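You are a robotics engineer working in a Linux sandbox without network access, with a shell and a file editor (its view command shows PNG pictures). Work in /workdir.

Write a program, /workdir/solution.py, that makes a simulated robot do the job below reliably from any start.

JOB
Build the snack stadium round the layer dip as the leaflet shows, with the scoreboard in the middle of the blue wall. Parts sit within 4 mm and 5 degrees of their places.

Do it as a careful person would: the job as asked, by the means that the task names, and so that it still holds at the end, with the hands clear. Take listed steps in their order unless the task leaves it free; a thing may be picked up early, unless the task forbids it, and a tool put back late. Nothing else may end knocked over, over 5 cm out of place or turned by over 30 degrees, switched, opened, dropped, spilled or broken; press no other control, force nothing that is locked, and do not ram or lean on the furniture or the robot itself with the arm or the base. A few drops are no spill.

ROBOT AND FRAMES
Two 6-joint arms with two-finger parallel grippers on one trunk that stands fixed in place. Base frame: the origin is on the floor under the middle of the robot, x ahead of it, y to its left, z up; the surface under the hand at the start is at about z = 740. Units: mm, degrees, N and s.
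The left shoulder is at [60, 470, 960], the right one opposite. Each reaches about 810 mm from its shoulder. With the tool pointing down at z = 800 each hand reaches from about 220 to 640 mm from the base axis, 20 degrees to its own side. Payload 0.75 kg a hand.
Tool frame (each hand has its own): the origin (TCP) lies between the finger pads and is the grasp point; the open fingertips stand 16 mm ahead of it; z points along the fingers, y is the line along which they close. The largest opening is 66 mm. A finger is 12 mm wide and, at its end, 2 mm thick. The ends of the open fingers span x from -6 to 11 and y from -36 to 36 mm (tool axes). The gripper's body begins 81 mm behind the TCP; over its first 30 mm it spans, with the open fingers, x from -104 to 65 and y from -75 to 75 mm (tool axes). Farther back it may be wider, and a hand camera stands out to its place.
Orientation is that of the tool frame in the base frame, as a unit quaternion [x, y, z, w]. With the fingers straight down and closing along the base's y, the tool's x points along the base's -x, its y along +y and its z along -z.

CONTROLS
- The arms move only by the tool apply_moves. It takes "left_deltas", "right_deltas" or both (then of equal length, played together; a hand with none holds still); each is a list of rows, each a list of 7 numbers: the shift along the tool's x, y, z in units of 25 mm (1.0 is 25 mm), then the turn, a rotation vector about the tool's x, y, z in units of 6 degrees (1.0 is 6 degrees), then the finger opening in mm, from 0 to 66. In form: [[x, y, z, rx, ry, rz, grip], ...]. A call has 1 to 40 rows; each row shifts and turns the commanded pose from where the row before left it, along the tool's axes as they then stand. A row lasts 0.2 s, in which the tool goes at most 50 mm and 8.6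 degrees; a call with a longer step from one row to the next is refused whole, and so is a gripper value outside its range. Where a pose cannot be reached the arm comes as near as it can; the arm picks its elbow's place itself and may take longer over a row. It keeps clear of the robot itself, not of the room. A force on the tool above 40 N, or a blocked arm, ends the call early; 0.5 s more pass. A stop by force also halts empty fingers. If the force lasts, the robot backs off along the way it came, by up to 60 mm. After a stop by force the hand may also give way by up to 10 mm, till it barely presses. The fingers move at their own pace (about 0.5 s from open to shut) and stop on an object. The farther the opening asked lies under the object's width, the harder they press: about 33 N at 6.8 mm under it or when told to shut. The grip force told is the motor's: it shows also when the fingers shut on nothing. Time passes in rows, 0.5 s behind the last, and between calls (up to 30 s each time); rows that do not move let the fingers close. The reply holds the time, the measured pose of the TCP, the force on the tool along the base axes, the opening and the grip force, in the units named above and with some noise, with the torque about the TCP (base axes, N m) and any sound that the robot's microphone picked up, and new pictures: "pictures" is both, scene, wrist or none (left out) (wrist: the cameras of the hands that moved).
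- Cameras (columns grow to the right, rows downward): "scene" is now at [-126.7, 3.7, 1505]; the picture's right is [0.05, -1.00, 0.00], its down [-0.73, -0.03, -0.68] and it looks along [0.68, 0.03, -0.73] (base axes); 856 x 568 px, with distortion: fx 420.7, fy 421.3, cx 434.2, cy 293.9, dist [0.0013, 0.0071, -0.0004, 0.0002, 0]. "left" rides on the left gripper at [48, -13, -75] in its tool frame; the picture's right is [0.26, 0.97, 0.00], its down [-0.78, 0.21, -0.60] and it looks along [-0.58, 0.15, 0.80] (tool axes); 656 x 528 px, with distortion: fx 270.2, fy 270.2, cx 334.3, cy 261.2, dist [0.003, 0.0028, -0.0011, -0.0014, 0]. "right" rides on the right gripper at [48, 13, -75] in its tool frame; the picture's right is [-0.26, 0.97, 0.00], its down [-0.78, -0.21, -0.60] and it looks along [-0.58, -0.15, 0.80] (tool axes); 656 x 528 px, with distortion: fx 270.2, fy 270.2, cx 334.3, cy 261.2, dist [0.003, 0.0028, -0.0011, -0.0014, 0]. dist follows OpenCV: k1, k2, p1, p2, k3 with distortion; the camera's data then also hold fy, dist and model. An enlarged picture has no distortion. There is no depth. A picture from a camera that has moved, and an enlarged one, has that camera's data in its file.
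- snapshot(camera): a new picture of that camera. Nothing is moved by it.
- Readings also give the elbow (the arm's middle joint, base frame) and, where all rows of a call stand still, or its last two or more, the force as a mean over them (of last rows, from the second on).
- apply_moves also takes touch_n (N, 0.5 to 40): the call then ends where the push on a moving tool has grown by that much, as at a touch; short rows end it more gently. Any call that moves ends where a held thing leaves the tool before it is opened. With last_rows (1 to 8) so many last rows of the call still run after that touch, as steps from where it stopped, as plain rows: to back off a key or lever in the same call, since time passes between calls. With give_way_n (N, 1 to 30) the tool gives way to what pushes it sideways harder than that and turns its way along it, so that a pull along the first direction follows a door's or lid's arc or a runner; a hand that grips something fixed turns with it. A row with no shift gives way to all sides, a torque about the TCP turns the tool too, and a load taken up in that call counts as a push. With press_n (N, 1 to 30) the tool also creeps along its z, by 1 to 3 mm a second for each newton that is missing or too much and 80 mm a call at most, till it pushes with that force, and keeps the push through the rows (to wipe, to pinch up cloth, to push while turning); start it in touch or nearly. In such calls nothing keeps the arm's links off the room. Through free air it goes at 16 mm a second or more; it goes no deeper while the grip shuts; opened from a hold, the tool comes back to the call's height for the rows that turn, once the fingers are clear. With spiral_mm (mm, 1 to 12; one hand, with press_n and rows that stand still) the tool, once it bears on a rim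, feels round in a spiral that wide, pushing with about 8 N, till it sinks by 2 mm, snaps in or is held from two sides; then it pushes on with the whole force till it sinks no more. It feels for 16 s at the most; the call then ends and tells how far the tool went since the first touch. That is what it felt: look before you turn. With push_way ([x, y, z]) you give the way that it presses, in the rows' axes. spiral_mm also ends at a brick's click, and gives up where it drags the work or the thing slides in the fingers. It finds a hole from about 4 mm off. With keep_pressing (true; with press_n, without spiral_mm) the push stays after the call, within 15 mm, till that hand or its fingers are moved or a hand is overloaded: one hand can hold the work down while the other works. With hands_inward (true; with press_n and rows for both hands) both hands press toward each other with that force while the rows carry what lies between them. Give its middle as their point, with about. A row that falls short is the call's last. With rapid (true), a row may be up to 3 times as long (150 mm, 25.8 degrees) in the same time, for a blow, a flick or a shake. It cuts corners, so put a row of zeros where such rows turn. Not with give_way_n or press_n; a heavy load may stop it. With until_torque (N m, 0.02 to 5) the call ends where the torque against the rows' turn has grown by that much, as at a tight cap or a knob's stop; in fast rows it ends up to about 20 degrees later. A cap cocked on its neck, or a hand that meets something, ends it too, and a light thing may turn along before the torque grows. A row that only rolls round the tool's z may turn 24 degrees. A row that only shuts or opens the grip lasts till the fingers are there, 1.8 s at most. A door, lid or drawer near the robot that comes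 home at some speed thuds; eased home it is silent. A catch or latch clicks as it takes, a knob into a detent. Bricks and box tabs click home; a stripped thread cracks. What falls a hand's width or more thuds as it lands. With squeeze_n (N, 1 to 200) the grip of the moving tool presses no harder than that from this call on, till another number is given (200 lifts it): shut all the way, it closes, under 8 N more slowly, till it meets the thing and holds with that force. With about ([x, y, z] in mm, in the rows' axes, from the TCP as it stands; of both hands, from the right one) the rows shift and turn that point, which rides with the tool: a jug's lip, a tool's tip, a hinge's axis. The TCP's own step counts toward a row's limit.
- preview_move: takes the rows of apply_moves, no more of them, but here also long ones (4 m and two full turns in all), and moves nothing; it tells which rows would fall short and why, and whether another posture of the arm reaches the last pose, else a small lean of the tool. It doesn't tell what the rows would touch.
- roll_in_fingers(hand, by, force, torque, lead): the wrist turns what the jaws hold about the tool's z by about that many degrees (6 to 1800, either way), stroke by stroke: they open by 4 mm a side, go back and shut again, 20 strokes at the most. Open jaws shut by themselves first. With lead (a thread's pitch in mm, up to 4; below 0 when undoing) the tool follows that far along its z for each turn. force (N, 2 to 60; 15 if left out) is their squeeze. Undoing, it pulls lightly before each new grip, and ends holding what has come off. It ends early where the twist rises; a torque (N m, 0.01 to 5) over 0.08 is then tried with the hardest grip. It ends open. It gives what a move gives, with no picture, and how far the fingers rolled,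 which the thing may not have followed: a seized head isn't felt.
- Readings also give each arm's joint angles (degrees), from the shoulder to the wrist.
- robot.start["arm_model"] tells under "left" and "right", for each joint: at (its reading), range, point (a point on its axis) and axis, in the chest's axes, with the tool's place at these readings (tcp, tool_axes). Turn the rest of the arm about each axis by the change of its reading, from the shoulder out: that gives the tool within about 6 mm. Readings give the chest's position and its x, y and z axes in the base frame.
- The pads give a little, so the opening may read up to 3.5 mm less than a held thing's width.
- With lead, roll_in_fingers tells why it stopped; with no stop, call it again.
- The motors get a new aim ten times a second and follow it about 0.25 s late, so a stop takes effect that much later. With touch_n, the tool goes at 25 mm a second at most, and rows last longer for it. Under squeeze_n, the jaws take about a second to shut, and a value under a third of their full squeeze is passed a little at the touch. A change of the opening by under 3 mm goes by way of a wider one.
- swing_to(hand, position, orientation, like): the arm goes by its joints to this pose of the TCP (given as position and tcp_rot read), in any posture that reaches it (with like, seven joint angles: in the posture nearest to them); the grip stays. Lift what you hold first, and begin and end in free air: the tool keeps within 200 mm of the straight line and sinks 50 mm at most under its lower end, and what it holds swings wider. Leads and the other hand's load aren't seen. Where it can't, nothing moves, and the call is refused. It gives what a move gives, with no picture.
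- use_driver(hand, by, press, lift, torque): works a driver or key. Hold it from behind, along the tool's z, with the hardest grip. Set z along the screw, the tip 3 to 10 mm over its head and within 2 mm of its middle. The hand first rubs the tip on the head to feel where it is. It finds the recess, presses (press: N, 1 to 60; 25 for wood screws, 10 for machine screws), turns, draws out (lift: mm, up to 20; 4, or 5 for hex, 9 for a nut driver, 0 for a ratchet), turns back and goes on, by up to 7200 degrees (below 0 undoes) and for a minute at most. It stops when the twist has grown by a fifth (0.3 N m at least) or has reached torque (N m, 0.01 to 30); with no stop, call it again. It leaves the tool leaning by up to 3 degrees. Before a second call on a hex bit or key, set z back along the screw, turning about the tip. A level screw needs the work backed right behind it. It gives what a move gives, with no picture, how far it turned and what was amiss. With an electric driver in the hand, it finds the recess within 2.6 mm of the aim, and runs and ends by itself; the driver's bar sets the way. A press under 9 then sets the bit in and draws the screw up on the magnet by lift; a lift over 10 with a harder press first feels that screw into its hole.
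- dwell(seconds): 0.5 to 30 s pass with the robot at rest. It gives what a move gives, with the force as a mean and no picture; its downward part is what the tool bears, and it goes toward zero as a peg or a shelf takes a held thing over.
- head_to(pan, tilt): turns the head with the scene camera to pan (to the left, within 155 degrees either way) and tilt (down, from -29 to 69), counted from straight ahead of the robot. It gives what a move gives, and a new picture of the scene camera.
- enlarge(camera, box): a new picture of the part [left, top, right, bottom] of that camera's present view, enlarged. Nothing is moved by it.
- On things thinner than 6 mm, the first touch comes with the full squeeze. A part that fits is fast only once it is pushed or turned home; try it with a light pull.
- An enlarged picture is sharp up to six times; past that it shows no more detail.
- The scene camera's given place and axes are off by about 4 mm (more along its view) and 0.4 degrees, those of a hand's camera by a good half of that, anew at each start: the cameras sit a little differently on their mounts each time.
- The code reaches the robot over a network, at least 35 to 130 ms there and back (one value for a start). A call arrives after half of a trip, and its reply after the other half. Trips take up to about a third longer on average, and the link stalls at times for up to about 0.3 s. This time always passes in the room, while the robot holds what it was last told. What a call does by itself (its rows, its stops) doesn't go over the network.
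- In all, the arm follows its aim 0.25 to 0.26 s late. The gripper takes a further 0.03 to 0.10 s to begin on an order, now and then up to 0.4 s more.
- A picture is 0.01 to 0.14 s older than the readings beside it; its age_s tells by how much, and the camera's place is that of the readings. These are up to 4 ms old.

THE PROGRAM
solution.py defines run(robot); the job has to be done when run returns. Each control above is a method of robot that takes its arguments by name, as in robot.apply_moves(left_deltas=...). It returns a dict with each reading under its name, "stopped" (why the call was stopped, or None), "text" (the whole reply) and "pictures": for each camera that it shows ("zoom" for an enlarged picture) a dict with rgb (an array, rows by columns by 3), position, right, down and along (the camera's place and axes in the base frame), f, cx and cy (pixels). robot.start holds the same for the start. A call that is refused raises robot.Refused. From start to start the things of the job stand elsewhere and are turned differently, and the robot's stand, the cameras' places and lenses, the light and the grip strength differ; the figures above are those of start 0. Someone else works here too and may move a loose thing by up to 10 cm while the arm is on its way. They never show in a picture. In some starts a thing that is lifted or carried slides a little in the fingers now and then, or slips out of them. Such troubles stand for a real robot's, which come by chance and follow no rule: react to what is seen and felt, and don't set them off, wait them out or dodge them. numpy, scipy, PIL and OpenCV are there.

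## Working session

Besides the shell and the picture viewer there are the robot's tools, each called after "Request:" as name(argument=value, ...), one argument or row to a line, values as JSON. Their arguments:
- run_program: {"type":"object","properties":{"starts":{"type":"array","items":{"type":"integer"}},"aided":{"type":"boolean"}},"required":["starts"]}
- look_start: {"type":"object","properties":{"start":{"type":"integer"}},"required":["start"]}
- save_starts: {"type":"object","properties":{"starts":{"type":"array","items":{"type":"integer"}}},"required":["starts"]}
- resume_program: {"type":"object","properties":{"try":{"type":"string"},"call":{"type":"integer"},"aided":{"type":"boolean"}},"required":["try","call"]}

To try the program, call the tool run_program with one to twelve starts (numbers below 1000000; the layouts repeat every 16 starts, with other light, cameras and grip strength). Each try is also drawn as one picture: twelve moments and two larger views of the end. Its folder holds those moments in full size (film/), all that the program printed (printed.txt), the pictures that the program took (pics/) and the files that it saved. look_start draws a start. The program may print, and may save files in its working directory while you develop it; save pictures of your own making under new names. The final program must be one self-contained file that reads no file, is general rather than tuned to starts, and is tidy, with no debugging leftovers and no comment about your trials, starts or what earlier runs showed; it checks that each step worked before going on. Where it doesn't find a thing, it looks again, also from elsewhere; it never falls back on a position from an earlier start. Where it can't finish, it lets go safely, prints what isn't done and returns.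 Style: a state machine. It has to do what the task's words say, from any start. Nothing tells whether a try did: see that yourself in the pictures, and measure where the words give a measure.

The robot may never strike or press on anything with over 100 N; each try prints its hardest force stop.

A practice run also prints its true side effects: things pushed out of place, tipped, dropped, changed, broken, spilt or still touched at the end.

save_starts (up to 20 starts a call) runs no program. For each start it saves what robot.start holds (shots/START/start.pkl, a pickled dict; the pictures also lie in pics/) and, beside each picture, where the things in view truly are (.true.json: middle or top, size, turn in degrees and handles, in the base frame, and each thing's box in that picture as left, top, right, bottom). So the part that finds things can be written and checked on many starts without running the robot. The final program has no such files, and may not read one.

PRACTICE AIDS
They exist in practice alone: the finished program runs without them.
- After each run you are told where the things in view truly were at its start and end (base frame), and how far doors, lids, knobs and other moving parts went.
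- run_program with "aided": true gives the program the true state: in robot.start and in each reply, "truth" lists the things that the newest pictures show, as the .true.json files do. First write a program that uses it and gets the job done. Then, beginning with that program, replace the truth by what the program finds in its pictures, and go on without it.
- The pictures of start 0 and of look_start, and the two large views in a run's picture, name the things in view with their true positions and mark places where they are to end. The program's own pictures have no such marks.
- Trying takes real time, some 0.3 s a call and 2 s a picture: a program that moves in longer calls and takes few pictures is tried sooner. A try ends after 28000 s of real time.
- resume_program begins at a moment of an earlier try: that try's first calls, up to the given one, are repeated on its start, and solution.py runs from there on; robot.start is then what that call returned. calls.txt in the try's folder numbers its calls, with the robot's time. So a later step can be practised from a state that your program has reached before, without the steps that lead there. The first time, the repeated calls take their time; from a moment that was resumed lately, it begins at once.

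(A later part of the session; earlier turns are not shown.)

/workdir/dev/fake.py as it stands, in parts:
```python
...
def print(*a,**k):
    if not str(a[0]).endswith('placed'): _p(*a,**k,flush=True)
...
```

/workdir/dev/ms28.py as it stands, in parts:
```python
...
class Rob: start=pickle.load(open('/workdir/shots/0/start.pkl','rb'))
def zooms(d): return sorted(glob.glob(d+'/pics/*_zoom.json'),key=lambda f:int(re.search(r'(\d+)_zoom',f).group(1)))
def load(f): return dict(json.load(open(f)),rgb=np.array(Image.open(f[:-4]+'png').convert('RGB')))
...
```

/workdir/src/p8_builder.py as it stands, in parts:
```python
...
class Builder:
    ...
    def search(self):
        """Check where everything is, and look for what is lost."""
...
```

View /workdir/runs/028_start122/film.png

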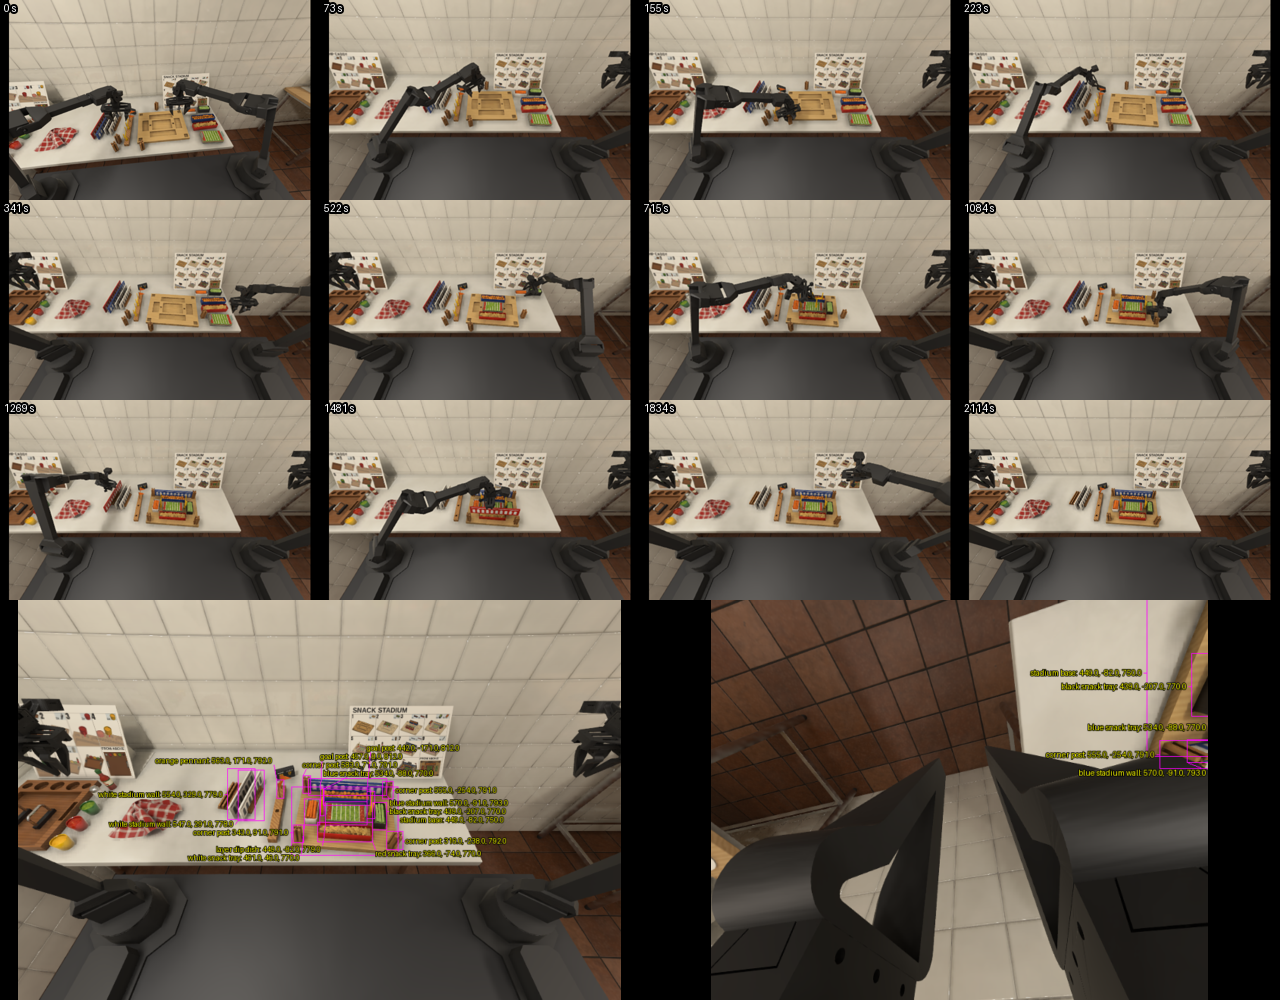

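View /workdir/v/a.jpg

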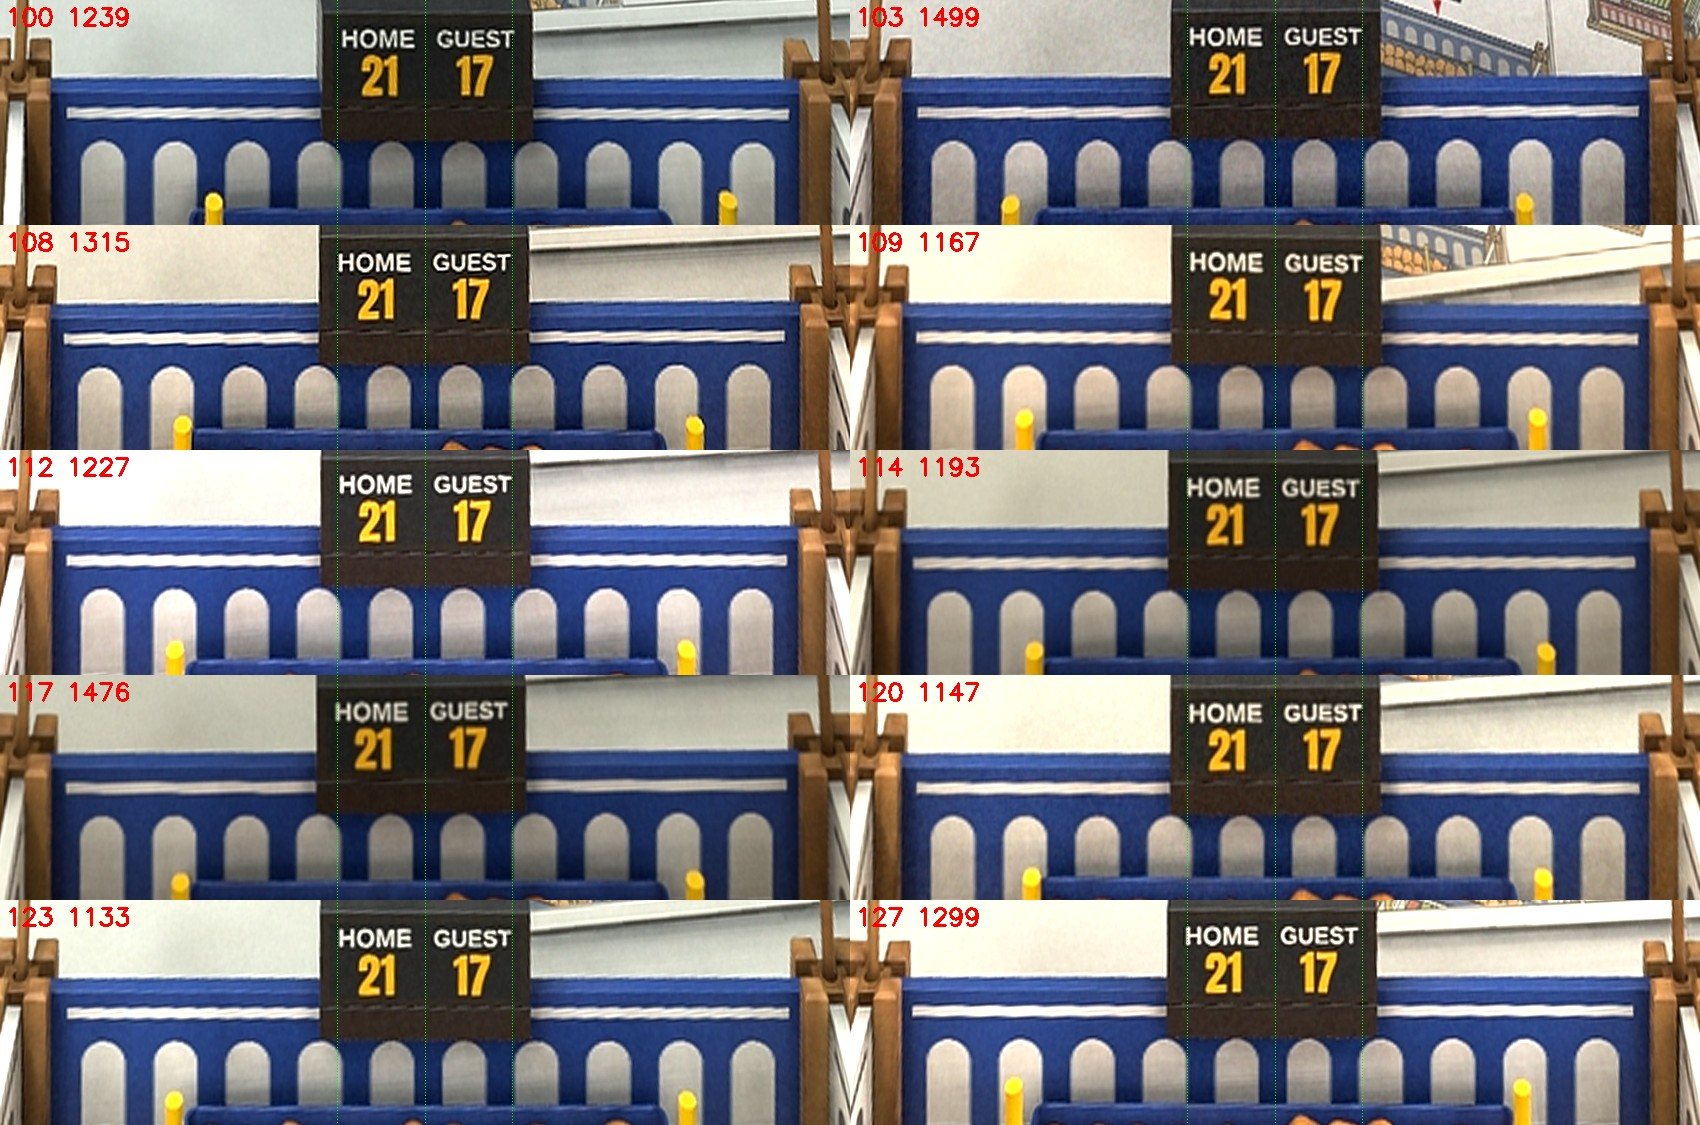

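```bash
cd /workdir; export OMP_NUM_THREADS=1
awk '{print}' runs/028_start122/calls.txt | cut -c1-190 | grep -n "left the tool" ; head -3 runs/028_start122/calls.txt | cut -c1-200; ls runs/028_start122/film
for k in 100 103 108 109 112 114 117 120 123 127; do echo "$k: $(grep -vc ': placed' runs/028_start$k/printed.txt) other, $(grep -c ': placed' runs/028_start$k/printed.txt) placed | $(grep -v ': placed' runs/028_start$k/printed.txt | cut -c1-110 | tr '\n' '|')"; done
python - <<'E'
import glob,re,json,numpy as np,cv2
ims=[]
for k in (100,103,108,109,112,114,117,120,123,127):
    Z=sorted(glob.glob(f'runs/028_start{k}/pics/*_zoom.png'),key=lambda f:int(re.search(r'(\d+)_zoom',f).group(1)))
    im=cv2.imread(Z[-1]);im=cv2.resize(im,(500,int(500*im.shape[0]/im.shape[1])),interpolation=cv2.INTER_AREA)
    c=np.zeros((400,500,3),np.uint8);c[:min(400,len(im))]=im[:400]
    c=np.clip(c*1.3,0,255).astype(np.uint8)
    cv2.putText(c,str(k),(5,25),0,.8,(0,0,255),2);ims.append(c)
ims+=[ims[0]*0]*2
cv2.imwrite('v/b.jpg',np.vstack([np.hstack(ims[i:i+4]) for i in range(0,12,4)]),[1,90])
E
```

```text
1 8.1 s swing_to
2 10.4 s swing_to
3 11.6 s head_to
00_0s.png
01_73s.png
02_155s.png
03_223s.png
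04_341s.png
05_522s.png
06_715s.png
07_1084s.png
08_1269s.png
09_1481s.png
10_1834s.png
11_2114s.png
100: 1 other, 18 placed | The stadium is built.|
103: 2 other, 18 placed | BACK_OFF: the corner post does not go into its place|The stadium is built.|
108: 2 other, 18 placed | GRASP: the red tray does not show where it should be|The stadium is built.|
109: 1 other, 18 placed | The stadium is built.|
112: 1 other, 18 placed | The stadium is built.|
114: 1 other, 18 placed | The stadium is built.|
117: 1 other, 18 placed | The stadium is built.|
120: 1 other, 18 placed | The stadium is built.|
123: 1 other, 18 placed | The stadium is built.|
127: 2 other, 18 placed | LIFT: the left arm stopped: stopped in row 9 (left hand): the held thing left the tool; the commanded pose is |The stadium is built.|
```

View /workdir/v/b.jpg

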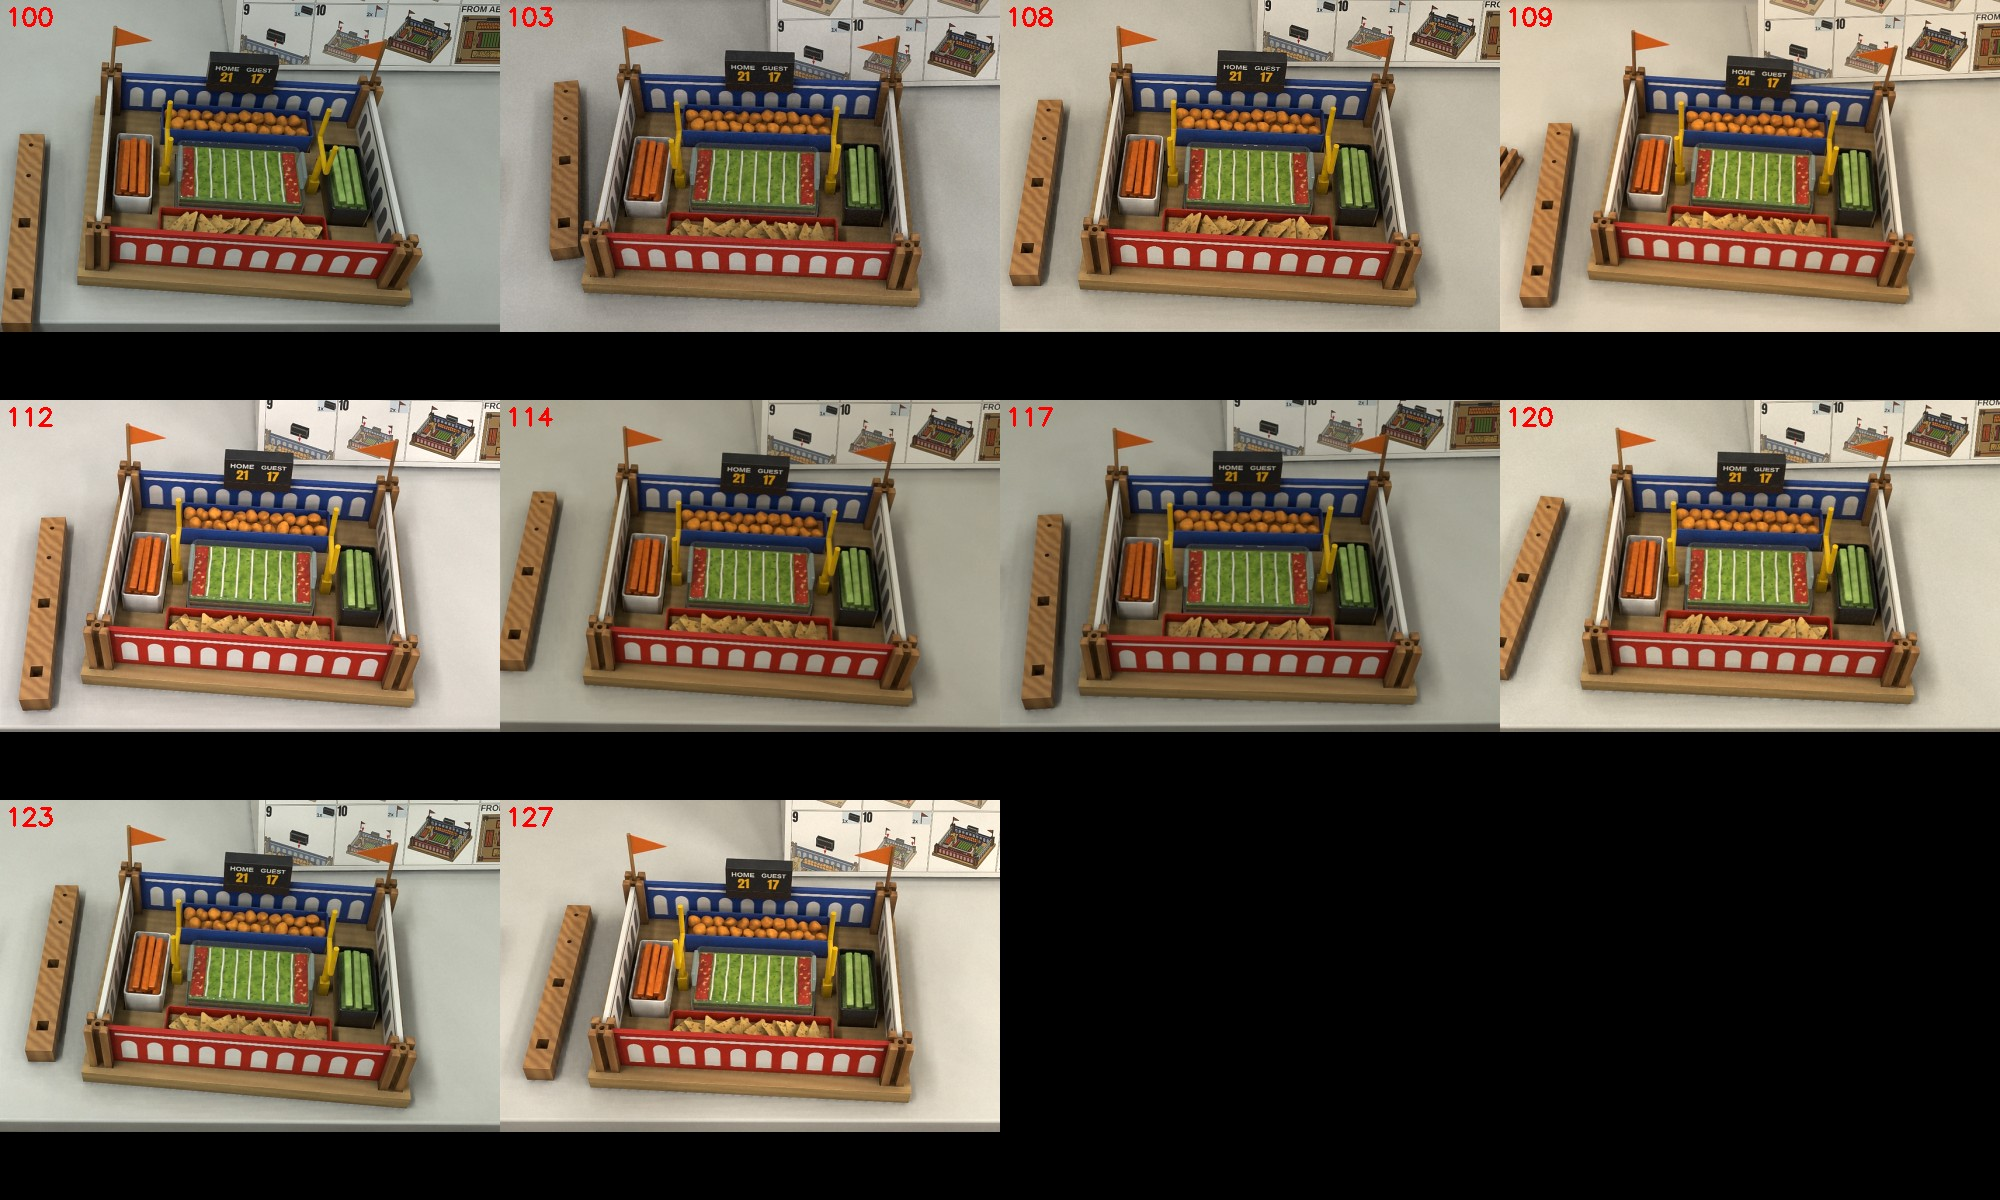

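```bash
cd /workdir; export OMP_NUM_THREADS=1
awk '$2>1230 && $2<1560' runs/028_start122/calls.txt | cut -c1-80 | awk '{printf "%s; ", $0} END{print ""}' | cut -c1-5000
python - <<'E'
import glob,re,json
fs=sorted(glob.glob('runs/028_start122/pics/*.json'),key=lambda f:int(re.search(r'/(\d+)_',f).group(1)))
print(len(fs),fs[-1]);print(json.load(open(fs[-1])).keys())
E
grep -n "def regain" -A45 solution.py | head -120
```

```text
870 1231.8 s apply_moves; 871 1231.9 s snapshot; 872 1232.0 s enlarge; 873 1233.2 s apply_moves; 874 1233.3 s snapshot; 875 1233.3 s enlarge; 876 1235.3 s apply_moves; 877 1235.4 s snapshot; 878 1235.4 s enlarge; 879 1237.4 s apply_moves; 880 1237.4 s snapshot; 881 1237.5 s enlarge; 882 1239.5 s apply_moves; 883 1239.5 s snapshot; 884 1239.6 s enlarge; 885 1240.6 s apply_moves; 886 1242.1 s apply_moves; 887 1244.5 s apply_moves; 888 1244.5 s snapshot; 889 1244.6 s enlarge; 890 1251.6 s apply_moves; 891 1255.4 s apply_moves; 892 1256.3 s apply_moves; 893 1257.1 s swing_to; 894 1257.1 s snapshot; 895 1257.2 s enlarge; 896 1259.2 s apply_moves; 897 1259.3 s snapshot; 898 1259.3 s enlarge; 899 1260.7 s apply_moves; 900 1261.8 s apply_moves; 901 1264.2 s apply_moves; 902 1265.3 s apply_moves; 903 1266.5 s apply_moves; 904 1268.6 s apply_moves; 905 1268.7 s snapshot; 906 1268.8 s enlarge; 907 1269.5 s apply_moves; 908 1270.2 s apply_moves; 909 1271.4 s apply_moves; 910 1273.8 s apply_moves; 911 1277.4 s apply_moves; 912 1278.1 s swing_to; 913 1278.2 s enlarge; 914 1278.2 s enlarge; 915 1278.3 s enlarge; 916 1278.3 s enlarge; 917 1278.4 s enlarge; 918 1278.5 s enlarge; 919 1288.5 s apply_moves; 920 1289.5 s apply_moves; 921 1290.2 s swing_to; 922 1290.2 s snapshot; 923 1290.3 s enlarge; 924 1292.7 s apply_moves; 925 1292.7 s snapshot; 926 1292.8 s enlarge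; 927 1294.1 s apply_moves; 928 1295.3 s apply_moves; 929 1297.2 s apply_moves; 930 1298.4 s apply_moves; 931 1300.5 s apply_moves; 932 1300.6 s snapshot; 933 1300.7 s enlarge; 934 1307.2 s apply_moves; 935 1307.9 s swing_to; 936 1308.0 s snapshot; 937 1308.0 s enlarge; 938 1310.7 s apply_moves; 939 1310.8 s snapshot; 940 1310.8 s enlarge; 941 1312.5 s apply_moves; 942 1313.6 s apply_moves; 943 1315.8 s apply_moves; 944 1317.9 s apply_moves; 945 1320.1 s apply_moves; 946 1320.1 s snapshot; 947 1320.2 s enlarge; 948 1322.7 s apply_moves; 949 1322.7 s snapshot; 950 1322.8 s enlarge; 951 1325.2 s apply_moves; 952 1327.3 s apply_moves; 953 1329.5 s apply_moves; 954 1331.7 s apply_moves; 955 1331.7 s snapshot; 956 1331.8 s enlarge; 957 1334.3 s apply_moves; 958 1336.5 s apply_moves; 959 1337.4 s apply_moves; 960 1338.3 s apply_moves; 961 1338.4 s snapshot; 962 1338.5 s enlarge; 963 1340.5 s apply_moves; 964 1340.5 s snapshot; 965 1340.6 s enlarge; 966 1342.7 s apply_moves; 967 1342.7 s snapshot; 968 1342.8 s enlarge; 969 1344.9 s apply_moves; 970 1345.0 s snapshot; 971 1345.1 s enlarge; 972 1347.2 s apply_moves; 973 1347.2 s snapshot; 974 1347.3 s enlarge; 975 1350.8 s apply_moves; 976 1351.7 s apply_moves; 977 1351.8 s snapshot; 978 1351.8 s enlarge; 979 1353.7 s apply_moves; 980 1355.9 s apply_moves; 981 1358.1 s apply_moves; 982 1360.2 s apply_moves; 983 1360.3 s snapshot; 984 1360.3 s enlarge; 985 1362.8 s apply_moves; 986 1365.0 s apply_moves; 987 1365.9 s apply_moves; 988 1368.1 s apply_moves; 989 1370.2 s apply_moves; 990 1370.3 s snapshot; 991 1370.4 s enlarge; 992 1371.6 s apply_moves; 993 1371.7 s snapshot; 994 1371.7 s enlarge; 995 1373.9 s apply_moves; 996 1373.9 s snapshot; 997 1374.0 s enlarge; 998 1376.3 s apply_moves; 999 1376.3 s snapshot; 1000 1376.4 s enlarge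; 1001 1379.1 s apply_moves; 1002 1380.0 s apply_moves; 1003 1380.0 s snapshot; 1004 1380.1 s enlarge; 1005 1382.0 s apply_moves; 1006 1383.5 s apply_moves; 1007 1385.7 s apply_moves; 1008 1387.8 s apply_moves; 1009 1390.1 s apply_moves; 1010 1392.2 s apply_moves; 1011 1394.4 s apply_moves; 1012 1394.4 s snapshot; 1013 1394.5 s enlarge; 1014 1396.8 s apply_moves; 1015 1397.8 s apply_moves; 1016 1400.0 s apply_moves; 1017 1402.1 s apply_moves; 1018 1404.3 s apply_moves; 1019 1404.3 s snapshot; 1020 1404.4 s enlarge; 1021 1406.8 s apply_moves; 1022 1409.0 s apply_moves; 1023 1411.1 s apply_moves; 1024 1413.3 s apply_moves; 1025 1415.5 s apply_moves; 1026 1416.4 s apply_moves; 1027 1418.6 s apply_moves; 1028 1420.7 s apply_moves; 1029 1421.7 s apply_moves; 1030 1423.8 s apply_moves; 1031 1426.0 s apply_moves; 1032 1426.0 s snapshot; 1033 1426.1 s enlarge; 1034 1428.7 s apply_moves; 1035 1429.6 s apply_moves; 1036 1429.6 s snapshot; 1037 1429.7 s enlarge; 1038 1431.7 s apply_moves; 1039 1431.8 s snapshot; 1040 1431.8 s enlarge; 1041 1434.0 s apply_moves; 1042 1434.1 s snapshot; 1043 1434.2 s enlarge; 1044 1436.6 s apply_moves; 1045 1436.7 s snapshot; 1046 1436.7 s enlarge; 1047 1439.3 s apply_moves; 1048 1439.3 s snapshot; 1049 1439.4 s enlarge; 1050 1443.1 s apply_moves; 1051 1444.0 s apply_moves; 1052 1444.1 s snapshot; 1053 1444.1 s enlarge; 1054 1446.0 s apply_moves; 1055 1448.1 s apply_moves; 1056 1450.3 s apply_moves; 1057 1451.2 s apply_moves; 1058 1452.2 s apply_moves; 1059 1453.2 s apply_moves; 1060 1453.3 s snapshot; 1061 1453.3 s enlarge; 1062 1454.5 s apply_moves; 1063 1454.6 s snapshot; 1064 1454.7 s enlarge; 1065 1457.1 s apply_moves; 1066 1459.2 s apply_moves; 1067 1461.4 s apply_moves; 1068 1463.6 s apply_moves; 1069 1465.7 s apply_moves; 1070 1467.9 s apply_moves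; 1071 1467.9 s snaps
633 runs/028_start122/pics/564_zoom.json
dict_keys(['position', 'right', 'down', 'along', 'f', 'cx', 'cy', 'age_s'])
2967:    def regain(self):
2968-        """Take the held part to the side, see anew how it sits in the hand, and plan afresh."""
2969-        world, errand, part, arm = self.world, self.errand, self.part, self.part.on
2970-        world.find_hold(part)
2971-        pilot = Pilot(world, arm)
2972-        aside = pose((390, 450 * arm.side, 1060), tool_turn((20 * (self.setbacks % 3) - 30) * arm.side, 20))
2973-        self.travel(arm, pilot.over(arm.eased(pilot.levelled(aside))))
2974-        if not arm.synced:
2975-            arm.sync(arm.q)
2976-        if not world.find_hold(part):
2977-            raise Setback(f"the {part.name} does not show in the {arm.hand} hand")
2978-        if errand.planner:
2979-            errand.planner, errand.passes = Planner(world, errand.seat, world.obstacles([part]), part), 2
2980-        return State.SEARCH
2981-
2982-    def search(self):
2983-        """Check where everything is, and look for what is lost."""
2984-        world, before = self.world, self.world.base.place
2985-        world.take_stock(Finder(self.view_table()))
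2986-        for part in self.foreman.small_parts:
2987-            part.shifts = min(part.shifts, 1)
2988-        if max(gap_between(before, world.base.place)) > 5:
2989-            world.base.shifts, self.foreman = 0, Foreman(world)
2990-        return self.resume(bool(world.lost))
2991-
2992-    def sweep(self):
2993-        """Look for lost parts from elsewhere, with the hands' cameras."""
2994-        world = self.world
2995-        for arm in world.arms:
2996-            for (x, y, z), heading in SWEEP_VIEWS:
2997-                if world.lost:
2998-                    self.travel(arm, arm.eased(pose((x, y * arm.side, z), tool_turn(heading * arm.side, 40))))
2999-                    world.find_lost(Finder(world.hand_picture(arm)))
3000-            self.park(arm)
3001-        return State.CHOOSE
3002-
3003-    def inspect(self):
3004-        """Look the stadium over, and seat again what has left its place and carries nothing."""
3005-        world = self.world
3006-        for arm in world.arms:
3007-            self.park(arm)
3008-        seated = [seat.part for seat in world.seats]
3009-        picture = world.scene_picture(np.vstack([part.corners for part in (world.base, *seated)]))
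3010-        world.confirm([picture], {world.base: BASE_DOUBT})
3011-        gone = world.recheck(picture, seated)
3012-        doubtful = [seat for seat in world.seats if seat.part in gone or not world.sits(seat.part, seat, 1.35)]
```

```bash
cd /workdir; export OMP_NUM_THREADS=1
python - <<'E'
import glob,re,json,numpy as np,cv2
d='runs/028_start122'
calls=[l.split() for l in open(d+'/calls.txt')]
pc=[c for c in calls if c[3] in('snapshot','enlarge','head_to')]
fs=sorted(glob.glob(d+'/pics/*.png'),key=lambda f:int(re.search(r'/(\d+)_',f).group(1)))
nums=sorted({int(re.search(r'/(\d+)_',f).group(1)) for f in fs})
print(len(pc),len(nums),nums[:5],nums[-1])
print([ (c[0],c[1],c[3]) for c in calls if 1465<float(c[1])<1720 and c[3]!='apply_moves'])
print([f.split('/')[-1][:-4] for f in fs[-190:]])
E
```

```text
630 1 [28] 28
[('1071', '1467.9', 'snapshot'), ('1072', '1468.0', 'enlarge'), ('1075', '1471.4', 'snapshot'), ('1076', '1471.5', 'enlarge'), ('1078', '1473.5', 'snapshot'), ('1079', '1473.6', 'enlarge'), ('1081', '1475.6', 'snapshot'), ('1082', '1475.7', 'enlarge'), ('1085', '1479.5', 'snapshot'), ('1086', '1479.6', 'enlarge'), ('1091', '1486.9', 'snapshot'), ('1092', '1487.0', 'enlarge'), ('1097', '1494.9', 'snapshot'), ('1098', '1495.0', 'enlarge'), ('1100', '1496.5', 'snapshot'), ('1101', '1496.6', 'enlarge'), ('1103', '1498.6', 'snapshot'), ('1104', '1498.7', 'enlarge'), ('1106', '1501.0', 'snapshot'), ('1107', '1501.1', 'enlarge'), ('1110', '1505.0', 'snapshot'), ('1111', '1505.0', 'enlarge'), ('1125', '1528.2', 'snapshot'), ('1126', '1528.3', 'enlarge'), ('1128', '1529.6', 'snapshot'), ('1129', '1529.7', 'enlarge'), ('1131', '1531.8', 'snapshot'), ('1132', '1531.9', 'enlarge'), ('1134', '1534.2', 'snapshot'), ('1135', '1534.3', 'enlarge'), ('1138', '1538.8',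 'snapshot'), ('1139', '1538.8', 'enlarge'), ('1147', '1554.1', 'snapshot'), ('1148', '1554.2', 'enlarge'), ('1152', '1561.2', 'snapshot'), ('1153', '1561.3', 'enlarge'), ('1165', '1583.6', 'snapshot'), ('1166', '1583.7', 'enlarge'), ('1168', '1586.8', 'snapshot'), ('1169', '1586.8', 'enlarge'), ('1175', '1600.2', 'swing_to'), ('1176', '1600.2', 'enlarge'), ('1177', '1600.3', 'enlarge'), ('1178', '1600.3', 'enlarge'), ('1179', '1600.4', 'enlarge'), ('1180', '1600.5', 'enlarge'), ('1181', '1600.5', 'enlarge'), ('1183', '1610.8', 'snapshot'), ('1185', '1617.2', 'snapshot'), ('1187', '1623.5', 'snapshot'), ('1189', '1630.2', 'snapshot'), ('1192', '1641.3', 'snapshot'), ('1194', '1647.8', 'snapshot'), ('1196', '1653.0', 'snapshot'), ('1198', '1660.2', 'snapshot'), ('1200', '1668.4', 'enlarge'), ('1201', '1668.5', 'enlarge'), ('1202', '1668.5', 'enlarge'), ('1203', '1668.6', 'enlarge'), ('1204', '1668.7', 'enlarge'), ('1205', '1668.7', 'enlarge'), ('1207', '1677.8', 'snapshot'), ('1209', '1683.8', 'snapshot'), ('1211', '1689.0', 'snapshot'), ('1213', '1694.9', 'snapshot'), ('1216', '1705.4', 'snapshot'), ('1218', '1711.2', 'snapshot'), ('1220', '1715.9', 'snapshot')]
['1307_zoom', '227_zoom', '1019_zoom', '867_zoom', '848_zoom', '048_zoom', '849_zoom', '633_zoom', '187_zoom', '927_zoom', '1425_right', '1357_zoom', '405_right', '1029_zoom', '439_left', '839_zoom', '1423_right', '967_zoom', '1309_zoom', '1358_zoom', '749_zoom', '990_zoom', '795_right', '424_right', '550_zoom', '232_right', '176_zoom', '862_zoom', '1407_zoom', '216_zoom', '847_left', '662_zoom', '587_zoom', '853_zoom', '078_zoom', '507_zoom', '459_left', '551_zoom', '885_right', '756_right', '236_zoom', '1050_left', '315_right', '396_zoom', '1095_zoom', '259_right', '1206_left', '654_zoom', '1367_left', '495_zoom',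 '801_zoom', '1284_zoom', '1145_zoom', '1178_left', '422_zoom', '393_zoom', '242_zoom', '645_right', '698_zoom', '346_zoom', '1048_zoom', '688_zoom', '1251_right', '695_zoom', '434_zoom', '1116_zoom', '1223_zoom', '471_left', '410_zoom', '395_right', '1138_zoom', '708_zoom', '1021_left', '336_zoom', '720_zoom', '208_right', '1308_zoom', '392_right', '006_zoom', '387_right', '1391_left', '319_right', '1025_zoom', '1325_right', '1356_zoom', '161_zoom', '878_zoom', '433_right', '555_zoom', '1282_zoom', '491_left', '112_zoom', '476_zoom', '1144_left', '1408_zoom', '511_right', '196_zoom', '1381_zoom', '1342_left', '091_right', '1372_right', '1101_zoom', '975_left', '905_zoom', '1281_zoom', '748_right', '557_right', '1070_left', '533_zoom', '453_zoom', '418_right', '004_scene', '472_zoom', '010_zoom', '1005_left', '1382_zoom', '857_zoom', '124_left', '421_right', '1035_zoom', '912_right', '1115_left', '1181_left', '700_zoom', '235_right', '1097_left', '1317_left', '114_zoom', '649_zoom', '1255_zoom', '301_zoom', '829_zoom', '279_right', '625_zoom', '966_zoom', '772_right', '316_zoom', '1243_left', '260_zoom', '303_right', '1044_left', '999_left', '1405_zoom', '180_zoom', '456_left', '120_left', '205_zoom', '976_zoom', '648_right', '1104_left', '1398_right', '955_zoom', '1414_left', '812_left', '1241_left', '1355_zoom', '406_zoom', '889_right', '054_zoom', '085_zoom', '1015_left', '1332_zoom', '588_zoom', '880_left', '1311_left', '923_right', '209_zoom', '213_zoom', '144_zoom', '026_left', '146_zoom', '881_zoom', '473_zoom', '1131_zoom', '341_zoom', '1289_left', '1302_right', '1164_zoom', '692_right', '603_left', '545_zoom', '797_zoom', '723_zoom', '149_zoom', '045_right', '212_right', '1191_left', '084_left', '1159_left', '501_left']
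```

```bash
cd /workdir; export OMP_NUM_THREADS=1
python - <<'E'
import glob,re,json,numpy as np,cv2,os
d='runs/028_start122'
calls=[l.split() for l in open(d+'/calls.txt')]
pc=[c for c in calls if c[3] in('snapshot','enlarge','head_to')]
fs=sorted(glob.glob(d+'/pics/*.png'),key=lambda f:int(os.path.basename(f).split('_')[0]))
fs=[f for f in fs if not os.path.basename(f).startswith('000')]
print(len(pc),len(fs))
pairs=list(zip(pc[::-1],fs[::-1]))[::-1]
want=[1091,1092,1106,1107,1125,1126,1138,1139,1147,1148,1152,1153,1165,1166,1168,1169]
ims=[]
for c,f in pairs:
    if int(c[0]) in want:
        im=cv2.imread(f);s=min(480/im.shape[1],360/im.shape[0]);im=cv2.resize(im,None,fx=s,fy=s,interpolation=cv2.INTER_AREA)
        k=np.zeros((360,480,3),np.uint8);k[:im.shape[0],:im.shape[1]]=im[:360,:480]
        cv2.putText(k,f'{c[1]}s {os.path.basename(f)[:-4]}',(5,22),0,.7,(0,255,0),2);ims.append(k)
ims+=[ims[0]*0]*(-len(ims)%4)
cv2.imwrite('v/c.jpg',np.vstack([np.hstack(ims[i:i+4]) for i in range(0,len(ims),4)]),[1,88])
E
```

```text
630 630
```

View /workdir/v/c.jpg

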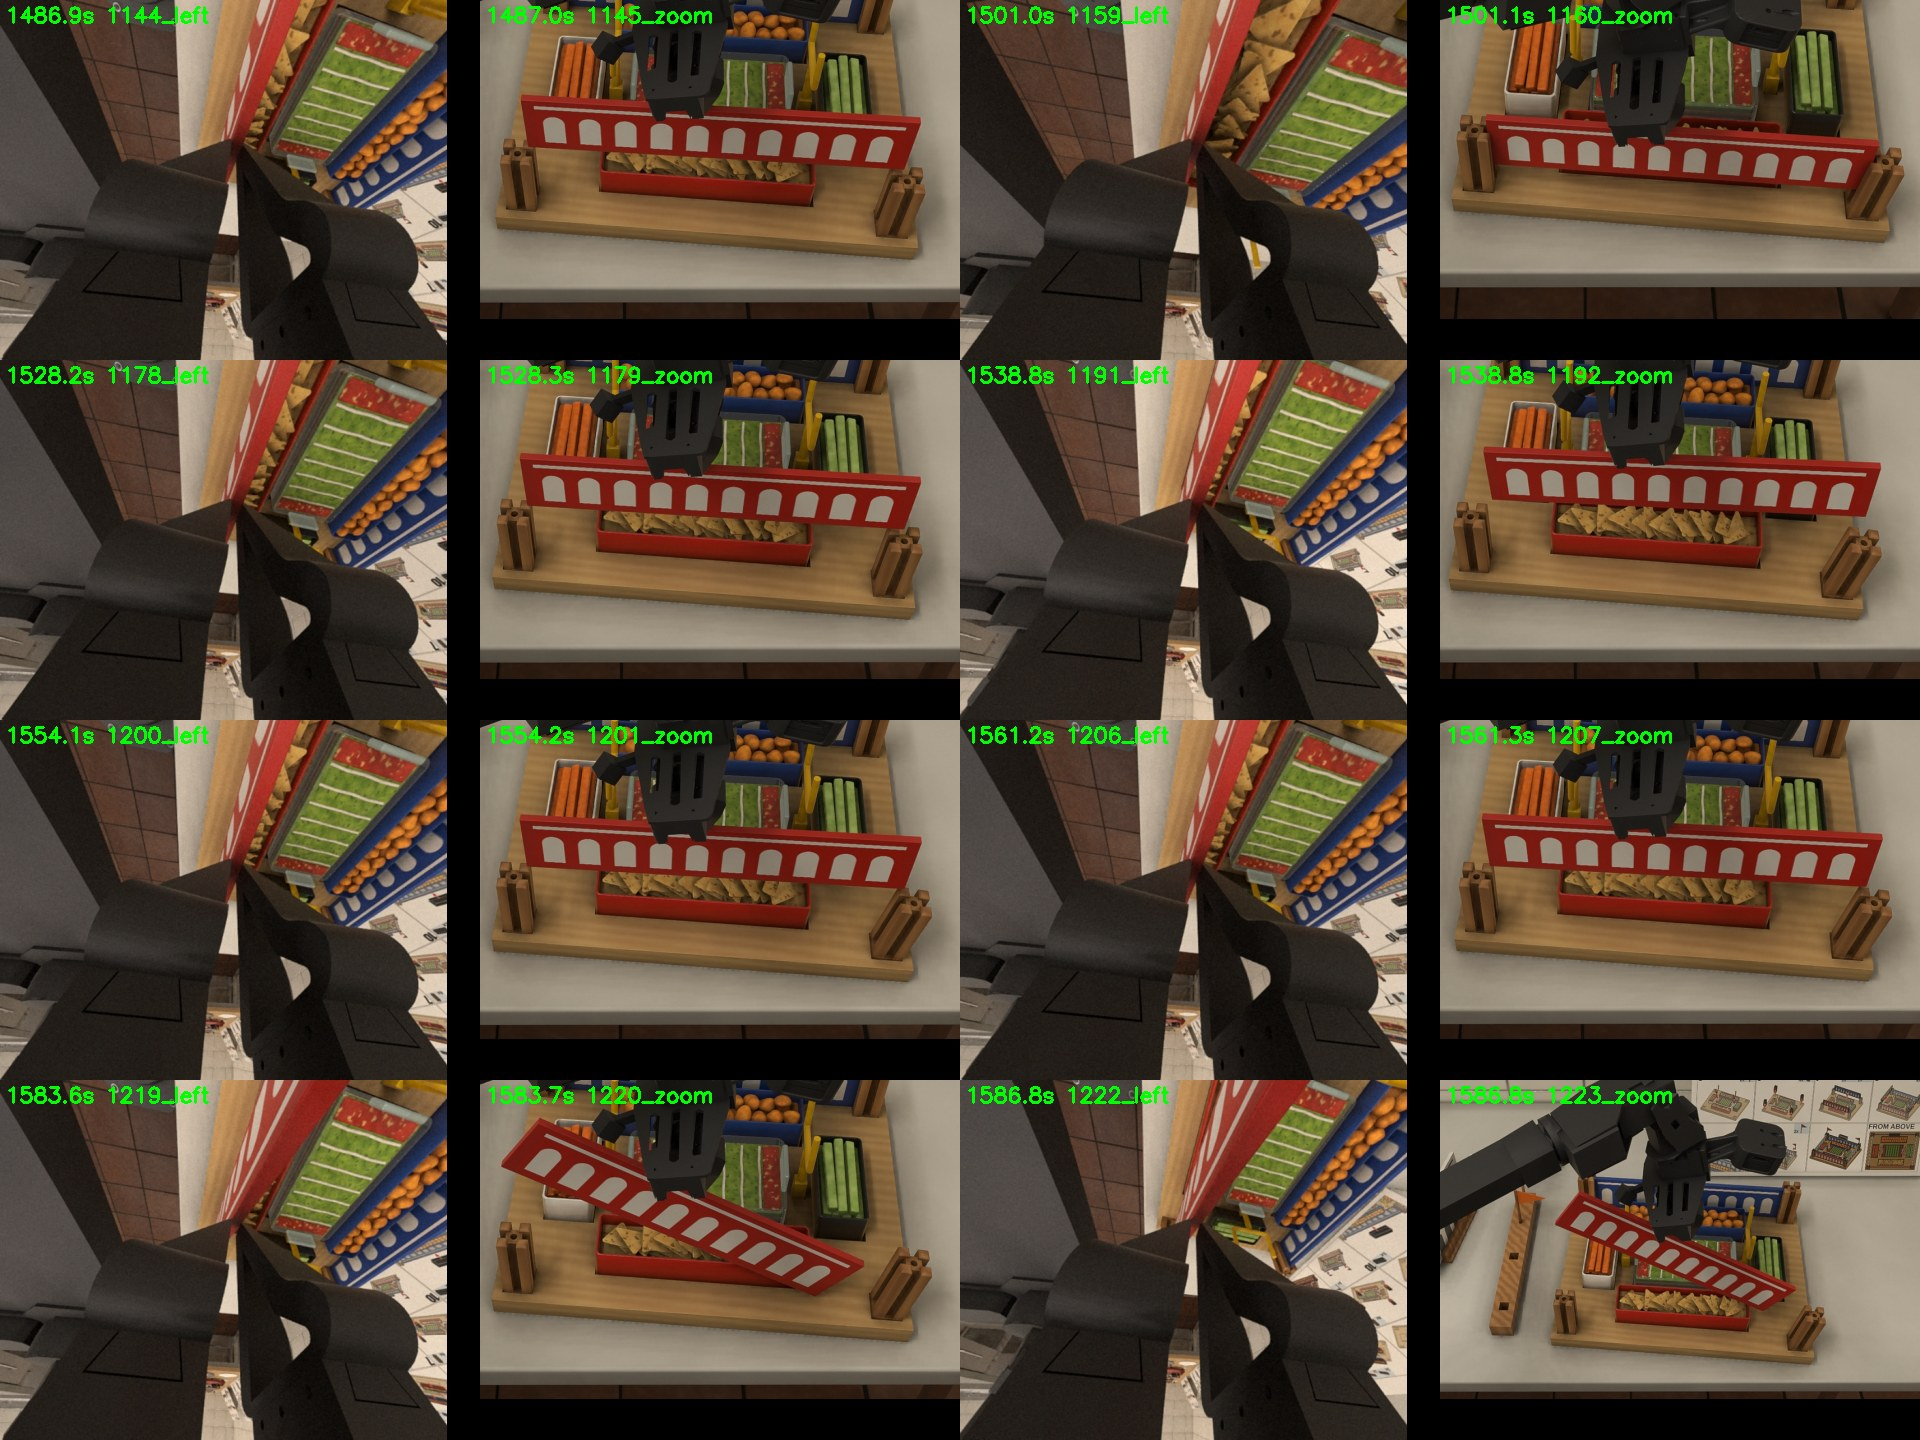

